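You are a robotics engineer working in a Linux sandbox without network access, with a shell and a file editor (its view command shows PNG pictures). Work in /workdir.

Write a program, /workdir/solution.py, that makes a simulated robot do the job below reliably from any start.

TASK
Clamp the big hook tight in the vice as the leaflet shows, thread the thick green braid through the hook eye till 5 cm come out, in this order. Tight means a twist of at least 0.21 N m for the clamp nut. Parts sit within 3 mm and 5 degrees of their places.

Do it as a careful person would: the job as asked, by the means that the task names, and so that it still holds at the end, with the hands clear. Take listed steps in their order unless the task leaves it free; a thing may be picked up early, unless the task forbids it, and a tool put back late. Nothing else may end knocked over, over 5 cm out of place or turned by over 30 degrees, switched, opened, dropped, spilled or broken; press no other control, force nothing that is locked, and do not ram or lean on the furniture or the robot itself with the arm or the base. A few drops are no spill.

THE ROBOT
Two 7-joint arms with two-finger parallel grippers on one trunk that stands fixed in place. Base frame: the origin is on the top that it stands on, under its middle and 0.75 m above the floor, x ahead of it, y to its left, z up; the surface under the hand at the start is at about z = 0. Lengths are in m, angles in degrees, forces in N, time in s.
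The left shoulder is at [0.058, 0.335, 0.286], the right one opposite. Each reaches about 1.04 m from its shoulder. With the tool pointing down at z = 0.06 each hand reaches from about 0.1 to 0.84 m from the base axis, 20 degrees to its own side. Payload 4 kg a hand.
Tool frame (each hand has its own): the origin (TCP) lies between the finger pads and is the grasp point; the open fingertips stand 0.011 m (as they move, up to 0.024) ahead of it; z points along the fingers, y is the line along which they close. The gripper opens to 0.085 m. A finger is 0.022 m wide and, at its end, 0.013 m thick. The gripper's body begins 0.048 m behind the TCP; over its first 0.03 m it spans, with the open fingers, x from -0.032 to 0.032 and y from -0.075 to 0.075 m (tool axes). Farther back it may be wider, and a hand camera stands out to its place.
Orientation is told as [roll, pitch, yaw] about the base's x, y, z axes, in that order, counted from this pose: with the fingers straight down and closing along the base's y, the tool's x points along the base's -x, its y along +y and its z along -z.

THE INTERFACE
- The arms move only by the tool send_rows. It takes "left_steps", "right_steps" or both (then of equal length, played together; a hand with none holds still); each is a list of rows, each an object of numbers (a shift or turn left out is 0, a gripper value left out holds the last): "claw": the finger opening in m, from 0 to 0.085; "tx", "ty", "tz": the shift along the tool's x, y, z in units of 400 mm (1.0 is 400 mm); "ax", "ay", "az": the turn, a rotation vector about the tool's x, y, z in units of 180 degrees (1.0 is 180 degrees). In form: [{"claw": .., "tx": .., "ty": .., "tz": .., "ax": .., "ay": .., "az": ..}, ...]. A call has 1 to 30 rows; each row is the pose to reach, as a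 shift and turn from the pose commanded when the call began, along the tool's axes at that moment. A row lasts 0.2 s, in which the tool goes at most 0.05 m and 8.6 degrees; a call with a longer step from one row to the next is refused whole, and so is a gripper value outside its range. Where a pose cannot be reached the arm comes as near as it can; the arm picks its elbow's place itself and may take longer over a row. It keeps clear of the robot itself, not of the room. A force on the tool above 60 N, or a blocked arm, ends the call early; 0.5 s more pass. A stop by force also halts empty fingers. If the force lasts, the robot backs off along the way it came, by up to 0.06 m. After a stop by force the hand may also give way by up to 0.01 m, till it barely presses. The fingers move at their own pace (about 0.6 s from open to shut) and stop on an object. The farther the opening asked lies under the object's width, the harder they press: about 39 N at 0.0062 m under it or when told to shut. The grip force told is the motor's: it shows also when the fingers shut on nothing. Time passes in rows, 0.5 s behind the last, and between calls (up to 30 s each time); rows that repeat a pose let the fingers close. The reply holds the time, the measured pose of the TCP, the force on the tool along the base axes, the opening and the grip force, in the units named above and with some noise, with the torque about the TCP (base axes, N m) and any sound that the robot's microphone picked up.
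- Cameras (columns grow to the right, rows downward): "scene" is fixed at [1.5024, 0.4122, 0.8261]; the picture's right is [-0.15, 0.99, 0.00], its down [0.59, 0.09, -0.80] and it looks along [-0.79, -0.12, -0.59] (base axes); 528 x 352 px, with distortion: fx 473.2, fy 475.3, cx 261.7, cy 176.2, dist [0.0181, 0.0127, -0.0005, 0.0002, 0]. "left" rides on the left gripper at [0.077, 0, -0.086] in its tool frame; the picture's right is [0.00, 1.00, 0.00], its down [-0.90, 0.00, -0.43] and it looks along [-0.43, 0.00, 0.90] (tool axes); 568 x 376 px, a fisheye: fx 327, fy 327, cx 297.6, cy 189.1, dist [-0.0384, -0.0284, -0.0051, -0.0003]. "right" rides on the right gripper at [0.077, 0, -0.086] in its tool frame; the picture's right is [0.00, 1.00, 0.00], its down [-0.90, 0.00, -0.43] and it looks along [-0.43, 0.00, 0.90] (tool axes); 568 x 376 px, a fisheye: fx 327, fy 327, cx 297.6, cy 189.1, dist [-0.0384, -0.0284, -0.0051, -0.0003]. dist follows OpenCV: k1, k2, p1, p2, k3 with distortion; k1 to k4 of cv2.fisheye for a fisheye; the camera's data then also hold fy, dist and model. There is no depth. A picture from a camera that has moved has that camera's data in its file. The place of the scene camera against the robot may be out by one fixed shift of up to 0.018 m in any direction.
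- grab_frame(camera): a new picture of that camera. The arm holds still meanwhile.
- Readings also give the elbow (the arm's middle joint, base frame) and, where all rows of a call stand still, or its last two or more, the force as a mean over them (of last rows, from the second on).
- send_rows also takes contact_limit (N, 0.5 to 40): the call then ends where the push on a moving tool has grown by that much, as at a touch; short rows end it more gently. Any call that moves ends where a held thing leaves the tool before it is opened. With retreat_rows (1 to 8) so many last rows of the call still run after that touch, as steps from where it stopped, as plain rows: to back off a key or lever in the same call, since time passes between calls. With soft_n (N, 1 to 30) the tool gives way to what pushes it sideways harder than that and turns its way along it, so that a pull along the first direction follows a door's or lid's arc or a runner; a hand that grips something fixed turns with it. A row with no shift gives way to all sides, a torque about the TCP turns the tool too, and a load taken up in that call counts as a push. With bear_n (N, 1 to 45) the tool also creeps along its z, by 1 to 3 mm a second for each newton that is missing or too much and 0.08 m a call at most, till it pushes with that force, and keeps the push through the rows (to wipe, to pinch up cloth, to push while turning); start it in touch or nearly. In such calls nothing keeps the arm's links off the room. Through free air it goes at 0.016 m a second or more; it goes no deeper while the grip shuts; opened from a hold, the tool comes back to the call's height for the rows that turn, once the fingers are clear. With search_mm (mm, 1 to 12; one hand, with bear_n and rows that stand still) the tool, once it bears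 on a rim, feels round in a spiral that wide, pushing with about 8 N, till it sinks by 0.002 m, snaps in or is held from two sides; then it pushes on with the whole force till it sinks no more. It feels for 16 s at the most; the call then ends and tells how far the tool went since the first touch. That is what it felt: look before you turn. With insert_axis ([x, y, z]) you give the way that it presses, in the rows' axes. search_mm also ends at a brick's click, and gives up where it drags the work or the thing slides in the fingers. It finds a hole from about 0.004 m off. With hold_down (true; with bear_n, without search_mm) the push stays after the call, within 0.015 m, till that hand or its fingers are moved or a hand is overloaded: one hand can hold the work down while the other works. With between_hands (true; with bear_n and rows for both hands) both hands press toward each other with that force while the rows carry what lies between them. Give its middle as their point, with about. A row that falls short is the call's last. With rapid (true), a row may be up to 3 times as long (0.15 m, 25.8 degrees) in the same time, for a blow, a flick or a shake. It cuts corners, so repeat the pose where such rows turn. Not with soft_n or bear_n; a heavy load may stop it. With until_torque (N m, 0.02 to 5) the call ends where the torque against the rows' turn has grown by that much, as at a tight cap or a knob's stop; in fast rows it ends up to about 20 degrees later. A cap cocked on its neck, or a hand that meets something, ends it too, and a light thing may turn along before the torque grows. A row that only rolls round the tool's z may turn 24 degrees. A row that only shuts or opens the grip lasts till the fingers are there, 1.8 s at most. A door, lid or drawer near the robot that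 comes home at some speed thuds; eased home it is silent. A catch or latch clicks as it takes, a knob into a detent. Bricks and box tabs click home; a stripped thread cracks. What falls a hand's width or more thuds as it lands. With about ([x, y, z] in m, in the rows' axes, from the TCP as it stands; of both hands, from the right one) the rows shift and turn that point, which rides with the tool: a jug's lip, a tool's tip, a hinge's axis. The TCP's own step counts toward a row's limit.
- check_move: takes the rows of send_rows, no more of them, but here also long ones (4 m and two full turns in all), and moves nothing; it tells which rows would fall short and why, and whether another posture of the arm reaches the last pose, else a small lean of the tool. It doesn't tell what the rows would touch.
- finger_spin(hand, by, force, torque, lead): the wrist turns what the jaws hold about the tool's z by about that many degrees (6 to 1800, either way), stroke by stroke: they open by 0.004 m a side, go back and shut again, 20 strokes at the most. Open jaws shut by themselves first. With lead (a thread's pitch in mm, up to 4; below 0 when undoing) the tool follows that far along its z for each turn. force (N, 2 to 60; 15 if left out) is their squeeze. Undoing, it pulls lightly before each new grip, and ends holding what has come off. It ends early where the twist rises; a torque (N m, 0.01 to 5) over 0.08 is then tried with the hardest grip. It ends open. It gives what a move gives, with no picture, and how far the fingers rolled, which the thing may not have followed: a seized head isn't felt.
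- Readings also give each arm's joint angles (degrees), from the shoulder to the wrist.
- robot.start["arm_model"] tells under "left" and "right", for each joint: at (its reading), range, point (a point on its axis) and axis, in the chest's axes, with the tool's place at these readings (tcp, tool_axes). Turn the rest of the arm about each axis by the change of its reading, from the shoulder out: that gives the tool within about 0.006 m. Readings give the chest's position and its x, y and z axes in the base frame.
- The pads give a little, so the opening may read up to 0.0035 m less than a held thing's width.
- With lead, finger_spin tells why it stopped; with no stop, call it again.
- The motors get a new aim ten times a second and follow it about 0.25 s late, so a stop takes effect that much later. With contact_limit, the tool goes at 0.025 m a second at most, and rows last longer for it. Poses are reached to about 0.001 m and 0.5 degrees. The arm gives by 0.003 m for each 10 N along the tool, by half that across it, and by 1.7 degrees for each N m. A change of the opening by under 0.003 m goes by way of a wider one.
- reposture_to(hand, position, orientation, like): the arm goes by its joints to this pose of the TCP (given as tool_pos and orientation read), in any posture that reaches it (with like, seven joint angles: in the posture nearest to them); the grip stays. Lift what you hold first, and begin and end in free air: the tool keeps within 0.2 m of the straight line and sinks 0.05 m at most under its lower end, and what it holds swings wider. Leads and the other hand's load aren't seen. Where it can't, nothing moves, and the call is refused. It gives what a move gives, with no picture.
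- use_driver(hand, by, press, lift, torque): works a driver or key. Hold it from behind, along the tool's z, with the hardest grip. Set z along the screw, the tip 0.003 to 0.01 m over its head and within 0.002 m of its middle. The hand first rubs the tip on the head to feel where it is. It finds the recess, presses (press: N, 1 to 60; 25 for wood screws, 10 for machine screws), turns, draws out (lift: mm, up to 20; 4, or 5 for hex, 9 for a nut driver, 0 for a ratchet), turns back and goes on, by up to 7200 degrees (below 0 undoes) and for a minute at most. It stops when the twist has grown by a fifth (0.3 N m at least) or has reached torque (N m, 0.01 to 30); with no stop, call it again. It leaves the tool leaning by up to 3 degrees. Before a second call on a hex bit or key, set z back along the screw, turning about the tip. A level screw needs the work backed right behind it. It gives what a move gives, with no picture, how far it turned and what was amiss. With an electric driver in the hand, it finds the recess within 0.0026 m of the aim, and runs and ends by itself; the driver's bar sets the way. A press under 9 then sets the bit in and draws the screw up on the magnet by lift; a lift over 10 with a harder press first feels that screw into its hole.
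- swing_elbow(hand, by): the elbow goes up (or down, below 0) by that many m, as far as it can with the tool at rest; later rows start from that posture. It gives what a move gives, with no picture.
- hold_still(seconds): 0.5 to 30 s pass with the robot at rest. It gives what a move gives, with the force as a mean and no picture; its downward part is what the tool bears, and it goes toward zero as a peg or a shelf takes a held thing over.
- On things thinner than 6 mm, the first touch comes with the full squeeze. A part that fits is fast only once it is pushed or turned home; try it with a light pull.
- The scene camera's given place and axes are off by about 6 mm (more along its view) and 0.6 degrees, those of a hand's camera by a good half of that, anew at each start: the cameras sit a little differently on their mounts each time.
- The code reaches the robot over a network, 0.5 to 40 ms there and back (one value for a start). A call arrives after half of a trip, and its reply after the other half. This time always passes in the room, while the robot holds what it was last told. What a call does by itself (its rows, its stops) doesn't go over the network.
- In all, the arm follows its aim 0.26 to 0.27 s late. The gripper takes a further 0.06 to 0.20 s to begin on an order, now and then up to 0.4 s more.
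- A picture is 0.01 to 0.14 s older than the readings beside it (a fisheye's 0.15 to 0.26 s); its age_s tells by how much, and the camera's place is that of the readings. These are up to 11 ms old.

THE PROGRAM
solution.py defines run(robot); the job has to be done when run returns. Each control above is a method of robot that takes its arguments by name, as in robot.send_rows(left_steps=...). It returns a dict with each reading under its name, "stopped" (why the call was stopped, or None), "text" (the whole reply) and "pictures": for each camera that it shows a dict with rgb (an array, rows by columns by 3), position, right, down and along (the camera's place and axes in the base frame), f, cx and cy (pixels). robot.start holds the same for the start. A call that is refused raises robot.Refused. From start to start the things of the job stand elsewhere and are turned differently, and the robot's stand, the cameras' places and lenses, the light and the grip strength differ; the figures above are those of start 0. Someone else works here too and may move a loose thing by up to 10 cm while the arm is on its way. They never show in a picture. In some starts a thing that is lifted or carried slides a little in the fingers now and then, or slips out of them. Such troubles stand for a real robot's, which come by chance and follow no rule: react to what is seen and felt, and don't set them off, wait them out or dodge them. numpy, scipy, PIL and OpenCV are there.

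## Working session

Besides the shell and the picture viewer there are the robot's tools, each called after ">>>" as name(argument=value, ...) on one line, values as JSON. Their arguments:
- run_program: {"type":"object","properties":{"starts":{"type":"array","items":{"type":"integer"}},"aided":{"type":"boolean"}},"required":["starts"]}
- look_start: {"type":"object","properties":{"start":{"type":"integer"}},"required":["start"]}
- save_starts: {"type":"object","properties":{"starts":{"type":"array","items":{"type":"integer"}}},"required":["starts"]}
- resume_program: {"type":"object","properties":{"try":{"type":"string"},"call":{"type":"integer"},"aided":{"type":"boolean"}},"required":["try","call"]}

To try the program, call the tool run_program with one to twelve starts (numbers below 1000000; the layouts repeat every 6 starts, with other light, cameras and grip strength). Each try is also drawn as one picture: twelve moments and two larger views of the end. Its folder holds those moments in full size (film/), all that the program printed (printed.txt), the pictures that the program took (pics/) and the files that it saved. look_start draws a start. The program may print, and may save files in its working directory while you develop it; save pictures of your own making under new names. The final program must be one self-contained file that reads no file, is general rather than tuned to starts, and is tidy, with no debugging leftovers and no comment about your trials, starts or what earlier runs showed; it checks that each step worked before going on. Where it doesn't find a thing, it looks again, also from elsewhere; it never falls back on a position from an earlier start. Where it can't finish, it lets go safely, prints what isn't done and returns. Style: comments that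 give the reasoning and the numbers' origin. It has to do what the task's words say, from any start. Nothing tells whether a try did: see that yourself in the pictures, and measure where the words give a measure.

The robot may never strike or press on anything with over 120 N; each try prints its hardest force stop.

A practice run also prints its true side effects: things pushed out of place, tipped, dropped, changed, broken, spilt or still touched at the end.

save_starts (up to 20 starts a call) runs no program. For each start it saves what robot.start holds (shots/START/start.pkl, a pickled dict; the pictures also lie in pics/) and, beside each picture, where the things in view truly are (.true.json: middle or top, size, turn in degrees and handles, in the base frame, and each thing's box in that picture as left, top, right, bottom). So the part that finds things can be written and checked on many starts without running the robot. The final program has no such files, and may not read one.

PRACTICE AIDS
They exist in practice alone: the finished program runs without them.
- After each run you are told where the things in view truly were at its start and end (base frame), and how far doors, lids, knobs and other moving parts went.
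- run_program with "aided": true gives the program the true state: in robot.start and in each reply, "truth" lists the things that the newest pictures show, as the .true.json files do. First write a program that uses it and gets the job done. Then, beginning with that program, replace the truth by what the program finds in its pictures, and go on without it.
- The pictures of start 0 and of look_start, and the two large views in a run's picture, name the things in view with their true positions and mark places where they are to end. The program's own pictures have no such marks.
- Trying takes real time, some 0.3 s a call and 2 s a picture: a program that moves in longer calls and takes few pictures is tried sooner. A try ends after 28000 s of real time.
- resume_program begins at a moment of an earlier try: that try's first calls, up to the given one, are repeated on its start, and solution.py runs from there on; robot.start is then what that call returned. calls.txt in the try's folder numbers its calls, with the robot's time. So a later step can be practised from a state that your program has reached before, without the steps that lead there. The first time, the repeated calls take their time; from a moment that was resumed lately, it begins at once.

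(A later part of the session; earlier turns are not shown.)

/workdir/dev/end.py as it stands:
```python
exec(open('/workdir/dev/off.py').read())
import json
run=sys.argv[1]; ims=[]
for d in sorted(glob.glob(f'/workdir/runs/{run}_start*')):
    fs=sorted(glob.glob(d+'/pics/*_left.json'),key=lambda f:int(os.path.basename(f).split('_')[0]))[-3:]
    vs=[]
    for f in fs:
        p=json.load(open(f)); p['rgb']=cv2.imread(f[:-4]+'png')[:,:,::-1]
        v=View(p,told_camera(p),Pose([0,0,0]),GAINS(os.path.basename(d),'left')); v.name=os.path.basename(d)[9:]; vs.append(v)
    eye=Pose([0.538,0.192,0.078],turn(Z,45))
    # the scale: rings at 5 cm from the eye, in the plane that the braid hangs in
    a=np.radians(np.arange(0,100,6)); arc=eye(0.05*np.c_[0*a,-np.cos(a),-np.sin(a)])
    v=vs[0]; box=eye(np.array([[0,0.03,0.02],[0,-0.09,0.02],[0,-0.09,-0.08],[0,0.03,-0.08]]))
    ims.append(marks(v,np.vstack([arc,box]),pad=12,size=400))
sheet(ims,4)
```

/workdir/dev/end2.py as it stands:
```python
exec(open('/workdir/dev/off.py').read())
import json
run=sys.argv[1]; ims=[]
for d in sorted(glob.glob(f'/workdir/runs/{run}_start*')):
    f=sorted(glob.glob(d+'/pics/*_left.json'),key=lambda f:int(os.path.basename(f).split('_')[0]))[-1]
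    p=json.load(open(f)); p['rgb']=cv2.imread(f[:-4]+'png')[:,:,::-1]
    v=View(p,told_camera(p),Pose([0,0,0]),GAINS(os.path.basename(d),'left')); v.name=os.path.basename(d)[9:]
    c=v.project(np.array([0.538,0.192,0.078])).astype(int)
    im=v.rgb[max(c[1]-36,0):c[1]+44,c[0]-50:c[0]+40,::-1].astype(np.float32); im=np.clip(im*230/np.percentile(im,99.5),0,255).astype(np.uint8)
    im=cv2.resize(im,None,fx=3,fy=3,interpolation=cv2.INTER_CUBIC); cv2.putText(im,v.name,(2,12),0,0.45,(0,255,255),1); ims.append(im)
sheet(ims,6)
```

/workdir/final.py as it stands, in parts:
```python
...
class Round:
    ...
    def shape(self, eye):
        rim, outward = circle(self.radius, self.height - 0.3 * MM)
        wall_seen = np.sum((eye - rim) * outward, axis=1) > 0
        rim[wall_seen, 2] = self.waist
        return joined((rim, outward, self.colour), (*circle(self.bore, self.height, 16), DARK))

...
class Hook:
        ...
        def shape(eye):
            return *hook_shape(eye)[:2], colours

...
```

View /workdir/v/a.png

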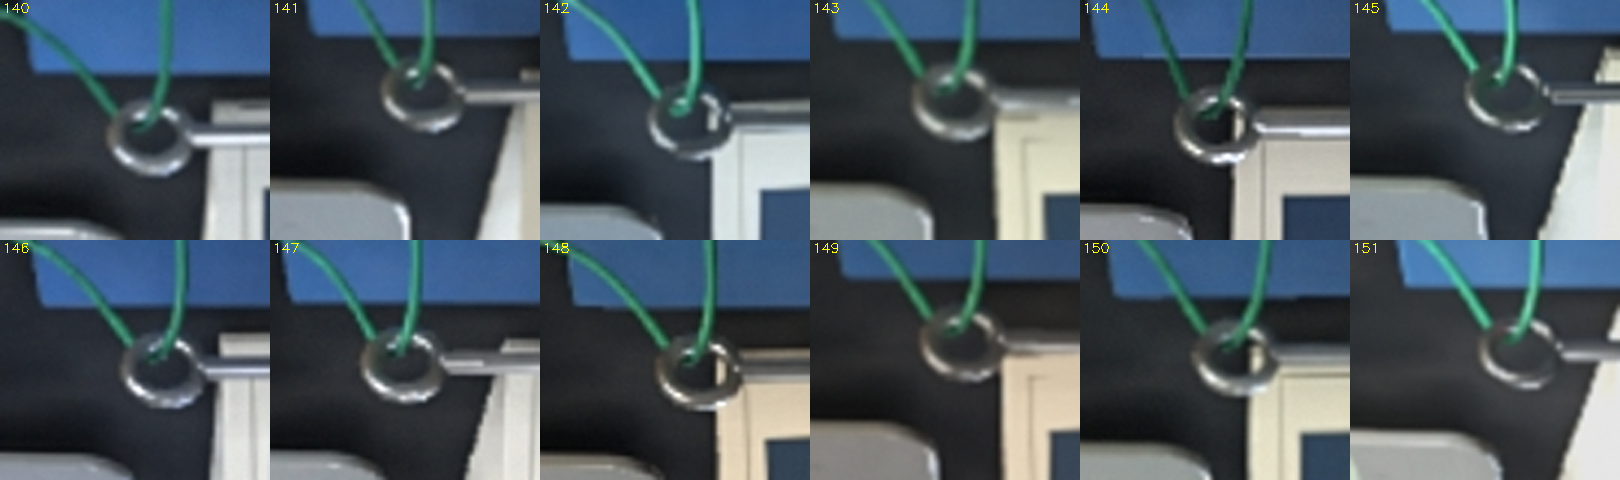

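>>> run_program(starts=[152,153,154,155,156,157,158,159,160,161,162,163])

```text
start 152: the program ran to its end; ended at 552 s after 270 calls; force stops 0; side effects: none; picture: runs/055_start152/film.png
truly, at the start (base frame, m): big hook middle [0.674, 0.281, 0.023], turned 45.0 degrees; clamp disc middle [0.755, 0.362, 0.015], turned 45.0 degrees; clamp nut middle [0.805, 0.412, 0.019], turned 45.0 degrees; thick green braid middle [0.64, 0.39, 0.012]; hook eye top [0.719, 0.299, 0.023], turned 45.0 degrees; vice leaflet middle [0.241, 0.162, 0.133], turned 46.0 degrees; rubber stamp middle [0.431, 0.629, 0.039], turned 135.0 degrees; lid middle [0.279, 0.633, 0.059], turned 45.0 degrees; tying vice middle [0.495, 0.177, 0.053], turned 45.0 degrees; batch card middle [0.527, 0.647, 0.0], turned 45.0 degrees; ink pad middle [0.453, 0.742, 0.008], turned 45.0 degrees; ink pad lid middle [0.401, 0.794, 0.016], turned to 180.0 degrees (shut 0.0, open 180.0); batch card middle [0.601, 0.566, 0.0], turned 49.0 degrees; kitchen scale middle [0.417, 0.445, 0.009], turned 45.0 degrees; kitchen scale tare button middle [0.517, 0.423, 0.019], slid to -0.0 (shut 0.0, open 0.002); hook box lid middle [0.124, 0.51, 0.029], turned to -0.0 degrees (shut 0.0, open 160.0)
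truly, at the end (base frame, m): big hook middle [0.492, 0.174, 0.078], turned 45.0 degrees; clamp disc middle [0.47, 0.152, 0.086], turned 43.0 degrees; clamp nut middle [0.47, 0.152, 0.102], turned -15.0 degrees; thick green braid middle [0.57, 0.279, 0.024]; hook eye top [0.538, 0.192, 0.078], turned 45.0 degrees; vice parts board middle [0.688, 0.373, 0.011], turned 45.0 degrees; batch card middle [0.601, 0.566, 0.0], turned 49.0 degrees; kitchen scale middle [0.417, 0.445, 0.009], turned 45.0 degrees; tying vice middle [0.495, 0.177, 0.053], turned 45.0 degrees; rubber stamp middle [0.431, 0.629, 0.039], turned 135.0 degrees; batch card middle [0.527, 0.647, 0.0], turned 45.0 degrees
truly, parts that move: ink pad lid turns from 0 (shut) to 180 (open) degrees: 180 at the start, 180 to 180 on the way, 180 at the end; kitchen scale tare button slides from 0 (shut) to 2 (open) mm: -0 at the start, -0 to -0 on the way, -0 at the end; hook box lid turns from 0 (shut) to 160 (open) degrees: -0 at the start, -0 to -0 on the way, -0 at the end
The hook is clamped tight and the braid hangs through its eye.

start 153: the program ran to its end; ended at 558 s after 278 calls; force stops 0; side effects: none; picture: runs/055_start153/film.png
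truly, at the start (base frame, m): big hook middle [0.659, 0.254, 0.023], turned 44.0 degrees; clamp disc middle [0.742, 0.334, 0.015], turned 44.0 degrees; clamp nut middle [0.792, 0.383, 0.019], turned 44.0 degrees; thick green braid middle [0.627, 0.364, 0.012]; hook eye top [0.704, 0.272, 0.023], turned 44.0 degrees; rubber stamp middle [0.431, 0.629, 0.039], turned 135.0 degrees; lid middle [0.279, 0.633, 0.059], turned 45.0 degrees; vice leaflet middle [0.222, 0.18, 0.133], turned 40.0 degrees; rig tub middle [0.279, 0.633, 0.03], turned 45.0 degrees; kitchen scale middle [0.417, 0.445, 0.009], turned 45.0 degrees; batch card middle [0.527, 0.647, 0.0], turned 45.0 degrees; kitchen scale tare button middle [0.517, 0.423, 0.019], slid to -0.0 (shut 0.0, open 0.002); tying vice middle [0.495, 0.177, 0.053], turned 45.0 degrees; ink pad middle [0.453, 0.742, 0.008], turned 45.0 degrees; batch card middle [0.601, 0.566, 0.0], turned 49.0 degrees; ink pad lid middle [0.401, 0.794, 0.016], turned to 180.0 degrees (shut 0.0, open 180.0)
truly, at the end (base frame, m): big hook middle [0.492, 0.174, 0.078], turned 45.0 degrees; clamp disc middle [0.47, 0.151, 0.086], turned 44.0 degrees; clamp nut middle [0.47, 0.152, 0.102], turned -10.0 degrees; thick green braid middle [0.567, 0.272, 0.023]; hook eye top [0.537, 0.193, 0.078], turned 45.0 degrees; kitchen scale tare button middle [0.517, 0.423, 0.019], slid to -0.0 (shut 0.0, open 0.002); vice parts board middle [0.675, 0.346, 0.011], turned 44.0 degrees; batch card middle [0.601, 0.566, 0.0], turned 49.0 degrees; kitchen scale middle [0.417, 0.445, 0.009], turned 45.0 degrees; tying vice middle [0.495, 0.176, 0.053], turned 45.0 degrees; rubber stamp middle [0.431, 0.629, 0.039], turned 135.0 degrees; batch card middle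 [0.527, 0.647, 0.0], turned 45.0 degrees
truly, parts that move: kitchen scale tare button slides from 0 (shut) to 2 (open) mm: -0 at the start, -0 to -0 on the way, -0 at the end; ink pad lid turns from 0 (shut) to 180 (open) degrees: 180 at the start, 180 to 180 on the way, 180 at the end; hook box lid turns from 0 (shut) to 160 (open) degrees: -0 at the start, -0 to -0 on the way, -0 at the end
The hook is clamped tight and the braid hangs through its eye.

start 154: the program ran to its end; ended at 552 s after 274 calls; force stops 0; side effects: none; picture: runs/055_start154/film.png
truly, at the start (base frame, m): big hook middle [0.657, 0.269, 0.023], turned 41.0 degrees; clamp disc middle [0.745, 0.344, 0.015], turned 41.0 degrees; clamp nut middle [0.798, 0.39, 0.019], turned 41.0 degrees; thick green braid middle [0.632, 0.38, 0.012]; hook eye top [0.704, 0.284, 0.023], turned 41.0 degrees; kitchen scale tare button middle [0.517, 0.423, 0.019], slid to -0.0 (shut 0.0, open 0.002); kitchen scale middle [0.417, 0.445, 0.009], turned 45.0 degrees; rubber stamp middle [0.431, 0.629, 0.039], turned 135.0 degrees; batch card middle [0.601, 0.566, 0.0], turned 49.0 degrees; lid middle [0.279, 0.633, 0.059], turned 45.0 degrees; batch card middle [0.527, 0.647, 0.0], turned 45.0 degrees; rig tub middle [0.279, 0.633, 0.03], turned 45.0 degrees; vice leaflet middle [0.246, 0.169, 0.133], turned 48.0 degrees; vice parts board middle [0.678, 0.36, 0.011], turned 41.0 degrees; ink pad middle [0.453, 0.742, 0.008], turned 45.0 degrees; tying vice middle [0.495, 0.177, 0.053], turned 45.0 degrees
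truly, at the end (base frame, m): big hook middle [0.492, 0.174, 0.078], turned 45.0 degrees; clamp disc middle [0.471, 0.152, 0.086], turned 39.0 degrees; clamp nut middle [0.47, 0.152, 0.102], turned -20.0 degrees; thick green braid middle [0.568, 0.279, 0.023]; hook eye top [0.538, 0.192, 0.078], turned 45.0 degrees; kitchen scale tare button middle [0.517, 0.423, 0.019], slid to -0.0 (shut 0.0, open 0.002); vice parts board middle [0.678, 0.36, 0.011], turned 41.0 degrees; batch card middle [0.601, 0.566, 0.0], turned 49.0 degrees; kitchen scale middle [0.417, 0.445, 0.009], turned 45.0 degrees; tying vice middle [0.495, 0.177, 0.053], turned 45.0 degrees; rubber stamp middle [0.431, 0.629, 0.039], turned 135.0 degrees; batch card middle [0.527, 0.647, 0.0], turned 45.0 degrees
truly, parts that move: kitchen scale tare button slides from 0 (shut) to 2 (open) mm: -0 at the start, -0 to -0 on the way, -0 at the end; ink pad lid turns from 0 (shut) to 180 (open) degrees: 180 at the start, 180 to 180 on the way, 180 at the end
The hook is clamped tight and the braid hangs through its eye.

start 155: the program ran to its end; ended at 569 s after 273 calls; force stops 0; side effects: none; picture: runs/055_start155/film.png
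truly, at the start (base frame, m): big hook middle [0.677, 0.264, 0.023], turned 43.0 degrees; clamp disc middle [0.761, 0.344, 0.015], turned 43.0 degrees; clamp nut middle [0.812, 0.392, 0.019], turned 43.0 degrees; thick green braid middle [0.646, 0.374, 0.012]; hook eye top [0.723, 0.281, 0.023], turned 43.0 degrees; vice leaflet middle [0.23, 0.176, 0.133], turned 48.0 degrees; tying vice middle [0.495, 0.177, 0.053], turned 45.0 degrees; kitchen scale middle [0.417, 0.445, 0.009], turned 45.0 degrees; kitchen scale tare button middle [0.517, 0.423, 0.019], slid to -0.0 (shut 0.0, open 0.002); lid middle [0.279, 0.633, 0.059], turned 45.0 degrees; rubber stamp middle [0.431, 0.629, 0.039], turned 135.0 degrees; rig tub middle [0.279, 0.633, 0.03], turned 45.0 degrees; batch card middle [0.601, 0.566, 0.0], turned 49.0 degrees; batch card middle [0.527, 0.647, 0.0], turned 45.0 degrees; hook box lid middle [0.124, 0.51, 0.029], turned to -0.0 degrees (shut 0.0, open 160.0); hook box middle [0.124, 0.51, 0.013], turned 69.0 degrees
truly, at the end (base frame, m): big hook middle [0.492, 0.175, 0.078], turned 45.0 degrees; clamp disc middle [0.471, 0.152, 0.086], turned 43.0 degrees; clamp nut middle [0.47, 0.152, 0.102], turned -26.0 degrees; thick green braid middle [0.574, 0.276, 0.024]; hook eye top [0.537, 0.193, 0.078], turned 45.0 degrees; kitchen scale tare button middle [0.517, 0.423, 0.019], slid to -0.0 (shut 0.0, open 0.002); vice parts board middle [0.694, 0.357, 0.011], turned 44.0 degrees; batch card middle [0.601, 0.566, 0.0], turned 49.0 degrees; kitchen scale middle [0.417, 0.445, 0.009], turned 45.0 degrees; tying vice middle [0.495, 0.177, 0.053], turned 45.0 degrees; rubber stamp middle [0.431, 0.629, 0.039], turned 135.0 degrees; batch card middle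 [0.527, 0.647, 0.0], turned 45.0 degrees
truly, parts that move: kitchen scale tare button slides from 0 (shut) to 2 (open) mm: -0 at the start, -0 to -0 on the way, -0 at the end; hook box lid turns from 0 (shut) to 160 (open) degrees: -0 at the start, -0 to -0 on the way, -0 at the end; ink pad lid turns from 0 (shut) to 180 (open) degrees: 180 at the start, 180 to 180 on the way, 180 at the end
The hook is clamped tight and the braid hangs through its eye.

start 156: the program ran to its end; ended at 581 s after 297 calls; force stops 0; side effects: none; picture: runs/055_start156/film.png
truly, at the start (base frame, m): big hook middle [0.658, 0.279, 0.023], turned 40.0 degrees; clamp disc middle [0.746, 0.354, 0.015], turned 40.0 degrees; clamp nut middle [0.8, 0.399, 0.019], turned 40.0 degrees; thick green braid middle [0.634, 0.391, 0.012]; hook eye top [0.705, 0.294, 0.023], turned 40.0 degrees; vice leaflet middle [0.24, 0.184, 0.133], turned 45.0 degrees; kitchen scale middle [0.417, 0.445, 0.009], turned 45.0 degrees; lid middle [0.279, 0.633, 0.059], turned 45.0 degrees; rubber stamp middle [0.431, 0.629, 0.039], turned 135.0 degrees; kitchen scale tare button middle [0.517, 0.423, 0.019], slid to -0.0 (shut 0.0, open 0.002); tying vice middle [0.495, 0.177, 0.053], turned 45.0 degrees; rig tub middle [0.279, 0.633, 0.03], turned 45.0 degrees; batch card middle [0.527, 0.647, 0.0], turned 45.0 degrees; batch card middle [0.601, 0.566, 0.0], turned 49.0 degrees; hook box lid middle [0.124, 0.51, 0.029], turned to -0.0 degrees (shut 0.0, open 160.0); ink pad middle [0.453, 0.742, 0.008], turned 45.0 degrees
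truly, at the end (base frame, m): big hook middle [0.493, 0.175, 0.078], turned 46.0 degrees; clamp disc middle [0.47, 0.152, 0.086], turned 38.0 degrees; clamp nut middle [0.47, 0.152, 0.102], turned -22.0 degrees; thick green braid middle [0.567, 0.279, 0.024]; hook eye top [0.537, 0.194, 0.078], turned 46.0 degrees; kitchen scale tare button middle [0.517, 0.423, 0.019], slid to -0.0 (shut 0.0, open 0.002); vice parts board middle [0.68, 0.37, 0.011], turned 40.0 degrees; batch card middle [0.601, 0.566, 0.0], turned 49.0 degrees; kitchen scale middle [0.417, 0.445, 0.009], turned 45.0 degrees; tying vice middle [0.495, 0.177, 0.053], turned 45.0 degrees; rubber stamp middle [0.431, 0.629, 0.039], turned 135.0 degrees; batch card middle [0.527, 0.647, 0.0], turned 45.0 degrees
truly, parts that move: kitchen scale tare button slides from 0 (shut) to 2 (open) mm: -0 at the start, -0 to -0 on the way, -0 at the end; hook box lid turns from 0 (shut) to 160 (open) degrees: -0 at the start, -0 to -0 on the way, -0 at the end; ink pad lid turns from 0 (shut) to 180 (open) degrees: 180 at the start, 180 to 180 on the way, 180 at the end
The hook is clamped tight and the braid hangs through its eye.

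start 157: the program ran to its end; ended at 561 s after 273 calls; force stops 0; side effects: none; picture: runs/055_start157/film.png
truly, at the start (base frame, m): big hook middle [0.67, 0.288, 0.023], turned 44.0 degrees; clamp disc middle [0.752, 0.368, 0.015], turned 44.0 degrees; clamp nut middle [0.803, 0.417, 0.019], turned 44.0 degrees; thick green braid middle [0.637, 0.397, 0.012]; hook eye top [0.715, 0.305, 0.023], turned 44.0 degrees; rubber stamp middle [0.431, 0.629, 0.039], turned 135.0 degrees; lid middle [0.279, 0.633, 0.059], turned 45.0 degrees; rig tub middle [0.279, 0.633, 0.03], turned 45.0 degrees; kitchen scale middle [0.417, 0.445, 0.009], turned 45.0 degrees; batch card middle [0.527, 0.647, 0.0], turned 45.0 degrees; ink pad middle [0.453, 0.742, 0.008], turned 45.0 degrees; vice leaflet middle [0.227, 0.182, 0.133], turned 38.0 degrees; kitchen scale tare button middle [0.517, 0.423, 0.019], slid to -0.0 (shut 0.0, open 0.002); batch card middle [0.601, 0.566, 0.0], turned 49.0 degrees; ink pad lid middle [0.401, 0.794, 0.016], turned to 180.0 degrees (shut 0.0, open 180.0); tying vice middle [0.495, 0.177, 0.053], turned 45.0 degrees
truly, at the end (base frame, m): big hook middle [0.493, 0.174, 0.078], turned 44.0 degrees; clamp disc middle [0.47, 0.152, 0.086], turned 41.0 degrees; clamp nut middle [0.47, 0.152, 0.102], turned -21.0 degrees; thick green braid middle [0.569, 0.28, 0.024]; hook eye top [0.538, 0.192, 0.078], turned 44.0 degrees; kitchen scale tare button middle [0.517, 0.423, 0.019], slid to -0.0 (shut 0.0, open 0.002); vice parts board middle [0.685, 0.38, 0.011], turned 44.0 degrees; batch card middle [0.601, 0.566, 0.0], turned 49.0 degrees; kitchen scale middle [0.417, 0.445, 0.009], turned 45.0 degrees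; tying vice middle [0.495, 0.177, 0.053], turned 45.0 degrees; rubber stamp middle [0.431, 0.629, 0.039], turned 135.0 degrees; batch card middle [0.527, 0.647, 0.0], turned 45.0 degrees
truly, parts that move: kitchen scale tare button slides from 0 (shut) to 2 (open) mm: -0 at the start, -0 to -0 on the way, -0 at the end; ink pad lid turns from 0 (shut) to 180 (open) degrees: 180 at the start, 180 to 180 on the way, 180 at the end; hook box lid turns from 0 (shut) to 160 (open) degrees: -0 at the start, -0 to -0 on the way, -0 at the end
The hook is clamped tight and the braid hangs through its eye.

start 158: the program ran to its end; ended at 569 s after 289 calls; force stops 0; side effects: none; picture: runs/055_start158/film.png
truly, at the start (base frame, m): big hook middle [0.674, 0.281, 0.023], turned 45.0 degrees; clamp disc middle [0.755, 0.362, 0.015], turned 45.0 degrees; clamp nut middle [0.805, 0.412, 0.019], turned 45.0 degrees; thick green braid middle [0.64, 0.39, 0.012]; hook eye top [0.719, 0.299, 0.023], turned 45.0 degrees; rubber stamp middle [0.431, 0.629, 0.039], turned 135.0 degrees; lid middle [0.279, 0.633, 0.059], turned 45.0 degrees; vice leaflet middle [0.241, 0.162, 0.133], turned 46.0 degrees; batch card middle [0.527, 0.647, 0.0], turned 45.0 degrees; ink pad middle [0.453, 0.742, 0.008], turned 45.0 degrees; kitchen scale middle [0.417, 0.445, 0.009], turned 45.0 degrees; ink pad lid middle [0.4, 0.795, 0.016], turned to 180.0 degrees (shut 0.0, open 180.0); tying vice middle [0.495, 0.177, 0.053], turned 45.0 degrees; batch card middle [0.601, 0.566, 0.0], turned 49.0 degrees; kitchen scale tare button middle [0.517, 0.424, 0.019], slid to -0.0 (shut 0.0, open 0.002); hook box lid middle [0.124, 0.51, 0.029], turned to -0.0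 degrees (shut 0.0, open 160.0)
truly, at the end (base frame, m): big hook middle [0.493, 0.174, 0.078], turned 44.0 degrees; clamp disc middle [0.47, 0.151, 0.086], turned 42.0 degrees; clamp nut middle [0.47, 0.152, 0.102], turned -16.0 degrees; thick green braid middle [0.57, 0.276, 0.023]; hook eye top [0.538, 0.192, 0.078], turned 44.0 degrees; kitchen scale tare button middle [0.517, 0.424, 0.019], slid to -0.0 (shut 0.0, open 0.002); vice parts board middle [0.688, 0.373, 0.011], turned 45.0 degrees; batch card middle [0.601, 0.566, 0.0], turned 49.0 degrees; kitchen scale middle [0.417, 0.445, 0.009], turned 45.0 degrees; tying vice middle [0.495, 0.177, 0.053], turned 45.0 degrees; batch card middle [0.527, 0.647, 0.0], turned 45.0 degrees
truly, parts that move: ink pad lid turns from 0 (shut) to 180 (open) degrees: 180 at the start, 180 to 180 on the way, 180 at the end; kitchen scale tare button slides from 0 (shut) to 2 (open) mm: -0 at the start, -0 to -0 on the way, -0 at the end; hook box lid turns from 0 (shut) to 160 (open) degrees: -0 at the start, -0 to -0 on the way, -0 at the end
The hook is clamped tight and the braid hangs through its eye.

start 159: the program ran to its end; ended at 564 s after 274 calls; force stops 0; side effects: none; picture: runs/055_start159/film.png
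truly, at the start (base frame, m): big hook middle [0.659, 0.254, 0.023], turned 44.0 degrees; clamp disc middle [0.742, 0.334, 0.015], turned 44.0 degrees; clamp nut middle [0.792, 0.383, 0.019], turned 44.0 degrees; thick green braid middle [0.627, 0.364, 0.012]; hook eye top [0.704, 0.272, 0.023], turned 44.0 degrees; vice leaflet middle [0.222, 0.18, 0.133], turned 40.0 degrees; tying vice middle [0.495, 0.177, 0.053], turned 45.0 degrees; rubber stamp middle [0.431, 0.629, 0.039], turned 135.0 degrees; lid middle [0.279, 0.633, 0.059], turned 45.0 degrees; kitchen scale middle [0.417, 0.445, 0.009], turned 45.0 degrees; kitchen scale tare button middle [0.517, 0.423, 0.019], slid to -0.0 (shut 0.0, open 0.002); batch card middle [0.527, 0.647, 0.0], turned 45.0 degrees; batch card middle [0.601, 0.566, 0.0], turned 49.0 degrees; ink pad middle [0.453, 0.742, 0.008], turned 45.0 degrees; ink pad lid middle [0.401, 0.794, 0.016], turned to 180.0 degrees (shut 0.0, open 180.0)
truly, at the end (base frame, m): big hook middle [0.493, 0.174, 0.078], turned 45.0 degrees; clamp disc middle [0.47, 0.151, 0.086], turned 39.0 degrees; clamp nut middle [0.47, 0.152, 0.102], turned -14.0 degrees; thick green braid middle [0.566, 0.273, 0.023]; hook eye top [0.538, 0.192, 0.078], turned 45.0 degrees; vice parts board middle [0.675, 0.346, 0.011], turned 44.0 degrees; kitchen scale middle [0.417, 0.445, 0.009], turned 45.0 degrees; batch card middle [0.601, 0.566, 0.0], turned 49.0 degrees; tying vice middle [0.495, 0.177, 0.053], turned 45.0 degrees; rubber stamp middle [0.431, 0.629, 0.039], turned 135.0 degrees; batch card middle [0.527, 0.647, 0.0], turned 45.0 degrees
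truly, parts that move: kitchen scale tare button slides from 0 (shut) to 2 (open) mm: -0 at the start, -0 to -0 on the way, -0 at the end; ink pad lid turns from 0 (shut) to 180 (open) degrees: 180 at the start, 180 to 180 on the way, 180 at the end
The hook is clamped tight and the braid hangs through its eye.

start 160: the program ran to its end; ended at 563 s after 281 calls; force stops 0; side effects: none; picture: runs/055_start160/film.png
truly, at the start (base frame, m): big hook middle [0.657, 0.269, 0.023], turned 41.0 degrees; clamp disc middle [0.745, 0.344, 0.015], turned 41.0 degrees; clamp nut middle [0.798, 0.39, 0.019], turned 41.0 degrees; thick green braid middle [0.632, 0.38, 0.012]; hook eye top [0.704, 0.284, 0.023], turned 41.0 degrees; vice leaflet middle [0.246, 0.169, 0.133], turned 48.0 degrees; tying vice middle [0.495, 0.177, 0.053], turned 45.0 degrees; rubber stamp middle [0.431, 0.629, 0.039], turned 135.0 degrees; lid middle [0.279, 0.633, 0.059], turned 45.0 degrees; batch card middle [0.527, 0.647, 0.0], turned 45.0 degrees; ink pad middle [0.453, 0.742, 0.008], turned 45.0 degrees; kitchen scale middle [0.417, 0.445, 0.009], turned 45.0 degrees; batch card middle [0.601, 0.566, 0.0], turned 49.0 degrees; kitchen scale tare button middle [0.517, 0.424, 0.019], slid to -0.0 (shut 0.0, open 0.002); ink pad lid middle [0.4, 0.795, 0.016], turned to 180.0 degrees (shut 0.0, open 180.0); hook box lid middle [0.124, 0.51, 0.029], turned to -0.0 degrees (shut 0.0, open 160.0)
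truly, at the end (base frame, m): big hook middle [0.492, 0.174, 0.078], turned 45.0 degrees; clamp disc middle [0.47, 0.151, 0.086], turned 39.0 degrees; clamp nut middle [0.47, 0.152, 0.102], turned -27.0 degrees; thick green braid middle [0.568, 0.279, 0.023]; hook eye top [0.538, 0.192, 0.078], turned 45.0 degrees; vice parts board middle [0.678, 0.36, 0.011], turned 41.0 degrees; batch card middle [0.601, 0.566, 0.0], turned 49.0 degrees; kitchen scale middle [0.417, 0.445, 0.009], turned 45.0 degrees; tying vice middle [0.495, 0.177, 0.053], turned 45.0 degrees; rubber stamp middle [0.431, 0.629, 0.039], turned 135.0 degrees; batch card middle [0.527, 0.647, 0.0], turned 45.0 degrees
truly, parts that move: kitchen scale tare button slides from 0 (shut) to 2 (open) mm: -0 at the start, -0 to -0 on the way, -0 at the end; ink pad lid turns from 0 (shut) to 180 (open) degrees: 180 at the start, 180 to 180 on the way, 180 at the end; hook box lid turns from 0 (shut) to 160 (open) degrees: -0 at the start, -0 to -0 on the way, -0 at the end
The hook is clamped tight and the braid hangs through its eye.

start 161: the program ran to its end; ended at 571 s after 277 calls; force stops 0; side effects: none; picture: runs/055_start161/film.png
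truly, at the start (base frame, m): big hook middle [0.677, 0.264, 0.023], turned 43.0 degrees; clamp disc middle [0.761, 0.344, 0.015], turned 43.0 degrees; clamp nut middle [0.812, 0.392, 0.019], turned 43.0 degrees; thick green braid middle [0.646, 0.374, 0.012]; hook eye top [0.723, 0.281, 0.023], turned 43.0 degrees; vice leaflet middle [0.23, 0.176, 0.133], turned 48.0 degrees; kitchen scale tare button middle [0.517, 0.423, 0.019], slid to -0.0 (shut 0.0, open 0.002); tying vice middle [0.495, 0.177, 0.053], turned 45.0 degrees; kitchen scale middle [0.417, 0.445, 0.009], turned 45.0 degrees; rubber stamp middle [0.431, 0.629, 0.039], turned 135.0 degrees; lid middle [0.279, 0.633, 0.059], turned 45.0 degrees; batch card middle [0.601, 0.566, 0.0], turned 49.0 degrees; batch card middle [0.527, 0.647, 0.0], turned 45.0 degrees; rig tub middle [0.279, 0.633, 0.03], turned 45.0 degrees; vice parts board middle [0.694, 0.356, 0.011], turned 43.0 degrees
truly, at the end (base frame, m): big hook middle [0.493, 0.175, 0.078], turned 46.0 degrees; clamp disc middle [0.471, 0.152, 0.086], turned 42.0 degrees; clamp nut middle [0.47, 0.152, 0.102], turned -16.0 degrees; thick green braid middle [0.574, 0.277, 0.024]; hook eye top [0.538, 0.194, 0.078], turned 46.0 degrees; kitchen scale tare button middle [0.517, 0.423, 0.019], slid to -0.0 (shut 0.0, open 0.002); vice parts board middle [0.694, 0.356, 0.011], turned 43.0 degrees; batch card middle [0.601, 0.566, 0.0], turned 49.0 degrees; kitchen scale middle [0.417, 0.445, 0.009], turned 45.0 degrees; tying vice middle [0.495, 0.177, 0.053], turned 45.0 degrees; rubber stamp middle [0.431, 0.629, 0.039], turned 135.0 degrees; batch card middle [0.527, 0.647, 0.0], turned 45.0 degrees
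truly, parts that move: kitchen scale tare button slides from 0 (shut) to 2 (open) mm: -0 at the start, -0 to -0 on the way, -0 at the end; ink pad lid turns from 0 (shut) to 180 (open) degrees: 180 at the start, 180 to 180 on the way, 180 at the end
The hook is clamped tight and the braid hangs through its eye.

start 162: the program ran to its end; ended at 581 s after 289 calls; force stops 0; side effects: none; picture: runs/055_start162/film.png
truly, at the start (base frame, m): big hook middle [0.658, 0.279, 0.023], turned 40.0 degrees; clamp disc middle [0.746, 0.354, 0.015], turned 40.0 degrees; clamp nut middle [0.8, 0.399, 0.019], turned 40.0 degrees; thick green braid middle [0.634, 0.391, 0.012]; hook eye top [0.705, 0.294, 0.023], turned 40.0 degrees; vice leaflet middle [0.24, 0.184, 0.133], turned 45.0 degrees; kitchen scale middle [0.417, 0.445, 0.009], turned 45.0 degrees; kitchen scale tare button middle [0.517, 0.423, 0.019], slid to -0.0 (shut 0.0, open 0.002); tying vice middle [0.495, 0.177, 0.053], turned 45.0 degrees; lid middle [0.279, 0.633, 0.059], turned 45.0 degrees; rubber stamp middle [0.431, 0.629, 0.039], turned 135.0 degrees; rig tub middle [0.279, 0.633, 0.03], turned 45.0 degrees; batch card middle [0.527, 0.647, 0.0], turned 45.0 degrees; batch card middle [0.601, 0.566, 0.0], turned 49.0 degrees; hook box lid middle [0.124, 0.51, 0.029], turned to -0.0 degrees (shut 0.0, open 160.0); ink pad middle [0.453, 0.742, 0.008], turned 45.0 degrees
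truly, at the end (base frame, m): big hook middle [0.493, 0.174, 0.078], turned 44.0 degrees; clamp disc middle [0.47, 0.153, 0.086], turned 37.0 degrees; clamp nut middle [0.47, 0.152, 0.102], turned -18.0 degrees; thick green braid middle [0.57, 0.28, 0.023]; hook eye top [0.538, 0.192, 0.078], turned 44.0 degrees; kitchen scale tare button middle [0.517, 0.423, 0.019], slid to -0.0 (shut 0.0, open 0.002); vice parts board middle [0.68, 0.369, 0.011], turned 40.0 degrees; batch card middle [0.601, 0.566, 0.0], turned 49.0 degrees; kitchen scale middle [0.417, 0.445, 0.009], turned 45.0 degrees; tying vice middle [0.495, 0.177, 0.053], turned 45.0 degrees; rubber stamp middle [0.431, 0.629, 0.039], turned 135.0 degrees; batch card middle [0.527, 0.647, 0.0], turned 45.0 degrees
truly, parts that move: kitchen scale tare button slides from 0 (shut) to 2 (open) mm: -0 at the start, -0 to -0 on the way, -0 at the end; hook box lid turns from 0 (shut) to 160 (open) degrees: -0 at the start, -0 to -0 on the way, -0 at the end; ink pad lid turns from 0 (shut) to 180 (open) degrees: 180 at the start, 180 to 180 on the way, 180 at the end
The hook is clamped tight and the braid hangs through its eye.

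start 163: the program ran to its end; ended at 562 s after 274 calls; force stops 0; side effects: none; picture: runs/055_start163/film.png
truly, at the start (base frame, m): big hook middle [0.67, 0.288, 0.023], turned 44.0 degrees; clamp disc middle [0.752, 0.368, 0.015], turned 44.0 degrees; clamp nut middle [0.803, 0.417, 0.019], turned 44.0 degrees; thick green braid middle [0.637, 0.397, 0.012]; hook eye top [0.715, 0.305, 0.023], turned 44.0 degrees; rubber stamp middle [0.431, 0.629, 0.039], turned 135.0 degrees; lid middle [0.279, 0.633, 0.059], turned 45.0 degrees; kitchen scale middle [0.417, 0.445, 0.009], turned 45.0 degrees; kitchen scale tare button middle [0.517, 0.423, 0.019], slid to -0.0 (shut 0.0, open 0.002); batch card middle [0.527, 0.647, 0.0], turned 45.0 degrees; batch card middle [0.601, 0.566, 0.0], turned 49.0 degrees; ink pad middle [0.453, 0.742, 0.008], turned 45.0 degrees; vice leaflet middle [0.227, 0.182, 0.133], turned 38.0 degrees; ink pad lid middle [0.401, 0.794, 0.016], turned to 180.0 degrees (shut 0.0, open 180.0); tying vice middle [0.495, 0.177, 0.053], turned 45.0 degrees; hook box lid middle [0.124, 0.51, 0.029], turned to -0.0 degrees (shut 0.0, open 160.0)
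truly, at the end (base frame, m): big hook middle [0.493, 0.174, 0.078], turned 44.0 degrees; clamp disc middle [0.471, 0.151, 0.086], turned 42.0 degrees; clamp nut middle [0.47, 0.152, 0.102], turned -21.0 degrees; thick green braid middle [0.568, 0.279, 0.023]; hook eye top [0.539, 0.192, 0.078], turned 44.0 degrees; vice parts board middle [0.685, 0.38, 0.011], turned 44.0 degrees; batch card middle [0.601, 0.566, 0.0], turned 49.0 degrees; kitchen scale middle [0.417, 0.445, 0.009], turned 45.0 degrees; tying vice middle [0.495, 0.177, 0.053], turned 45.0 degrees; batch card middle [0.527, 0.647, 0.0], turned 45.0 degrees
truly, parts that move: kitchen scale tare button slides from 0 (shut) to 2 (open) mm: -0 at the start, -0 to -0 on the way, -0 at the end; ink pad lid turns from 0 (shut) to 180 (open) degrees: 180 at the start, 180 to 180 on the way, 180 at the end; hook box lid turns from 0 (shut) to 160 (open) degrees: -0 at the start, -0 to -0 on the way, -0 at the end
The hook is clamped tight and the braid hangs through its eye.
```

```bash
cd /workdir; python dev/end.py 055; cp v/a.png v/b.png; python dev/end2.py 055; python - <<'E'
import cv2,numpy as np
a,b=cv2.imread('/workdir/v/b.png'),cv2.imread('/workdir/v/a.png')
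w=max(a.shape[1],b.shape[1]); cv2.imwrite('/workdir/v/a.png',np.vstack([cv2.copyMakeBorder(i,0,0,0,w-i.shape[1],0) for i in (a,b)]))
E
```

```text
(no output)
```

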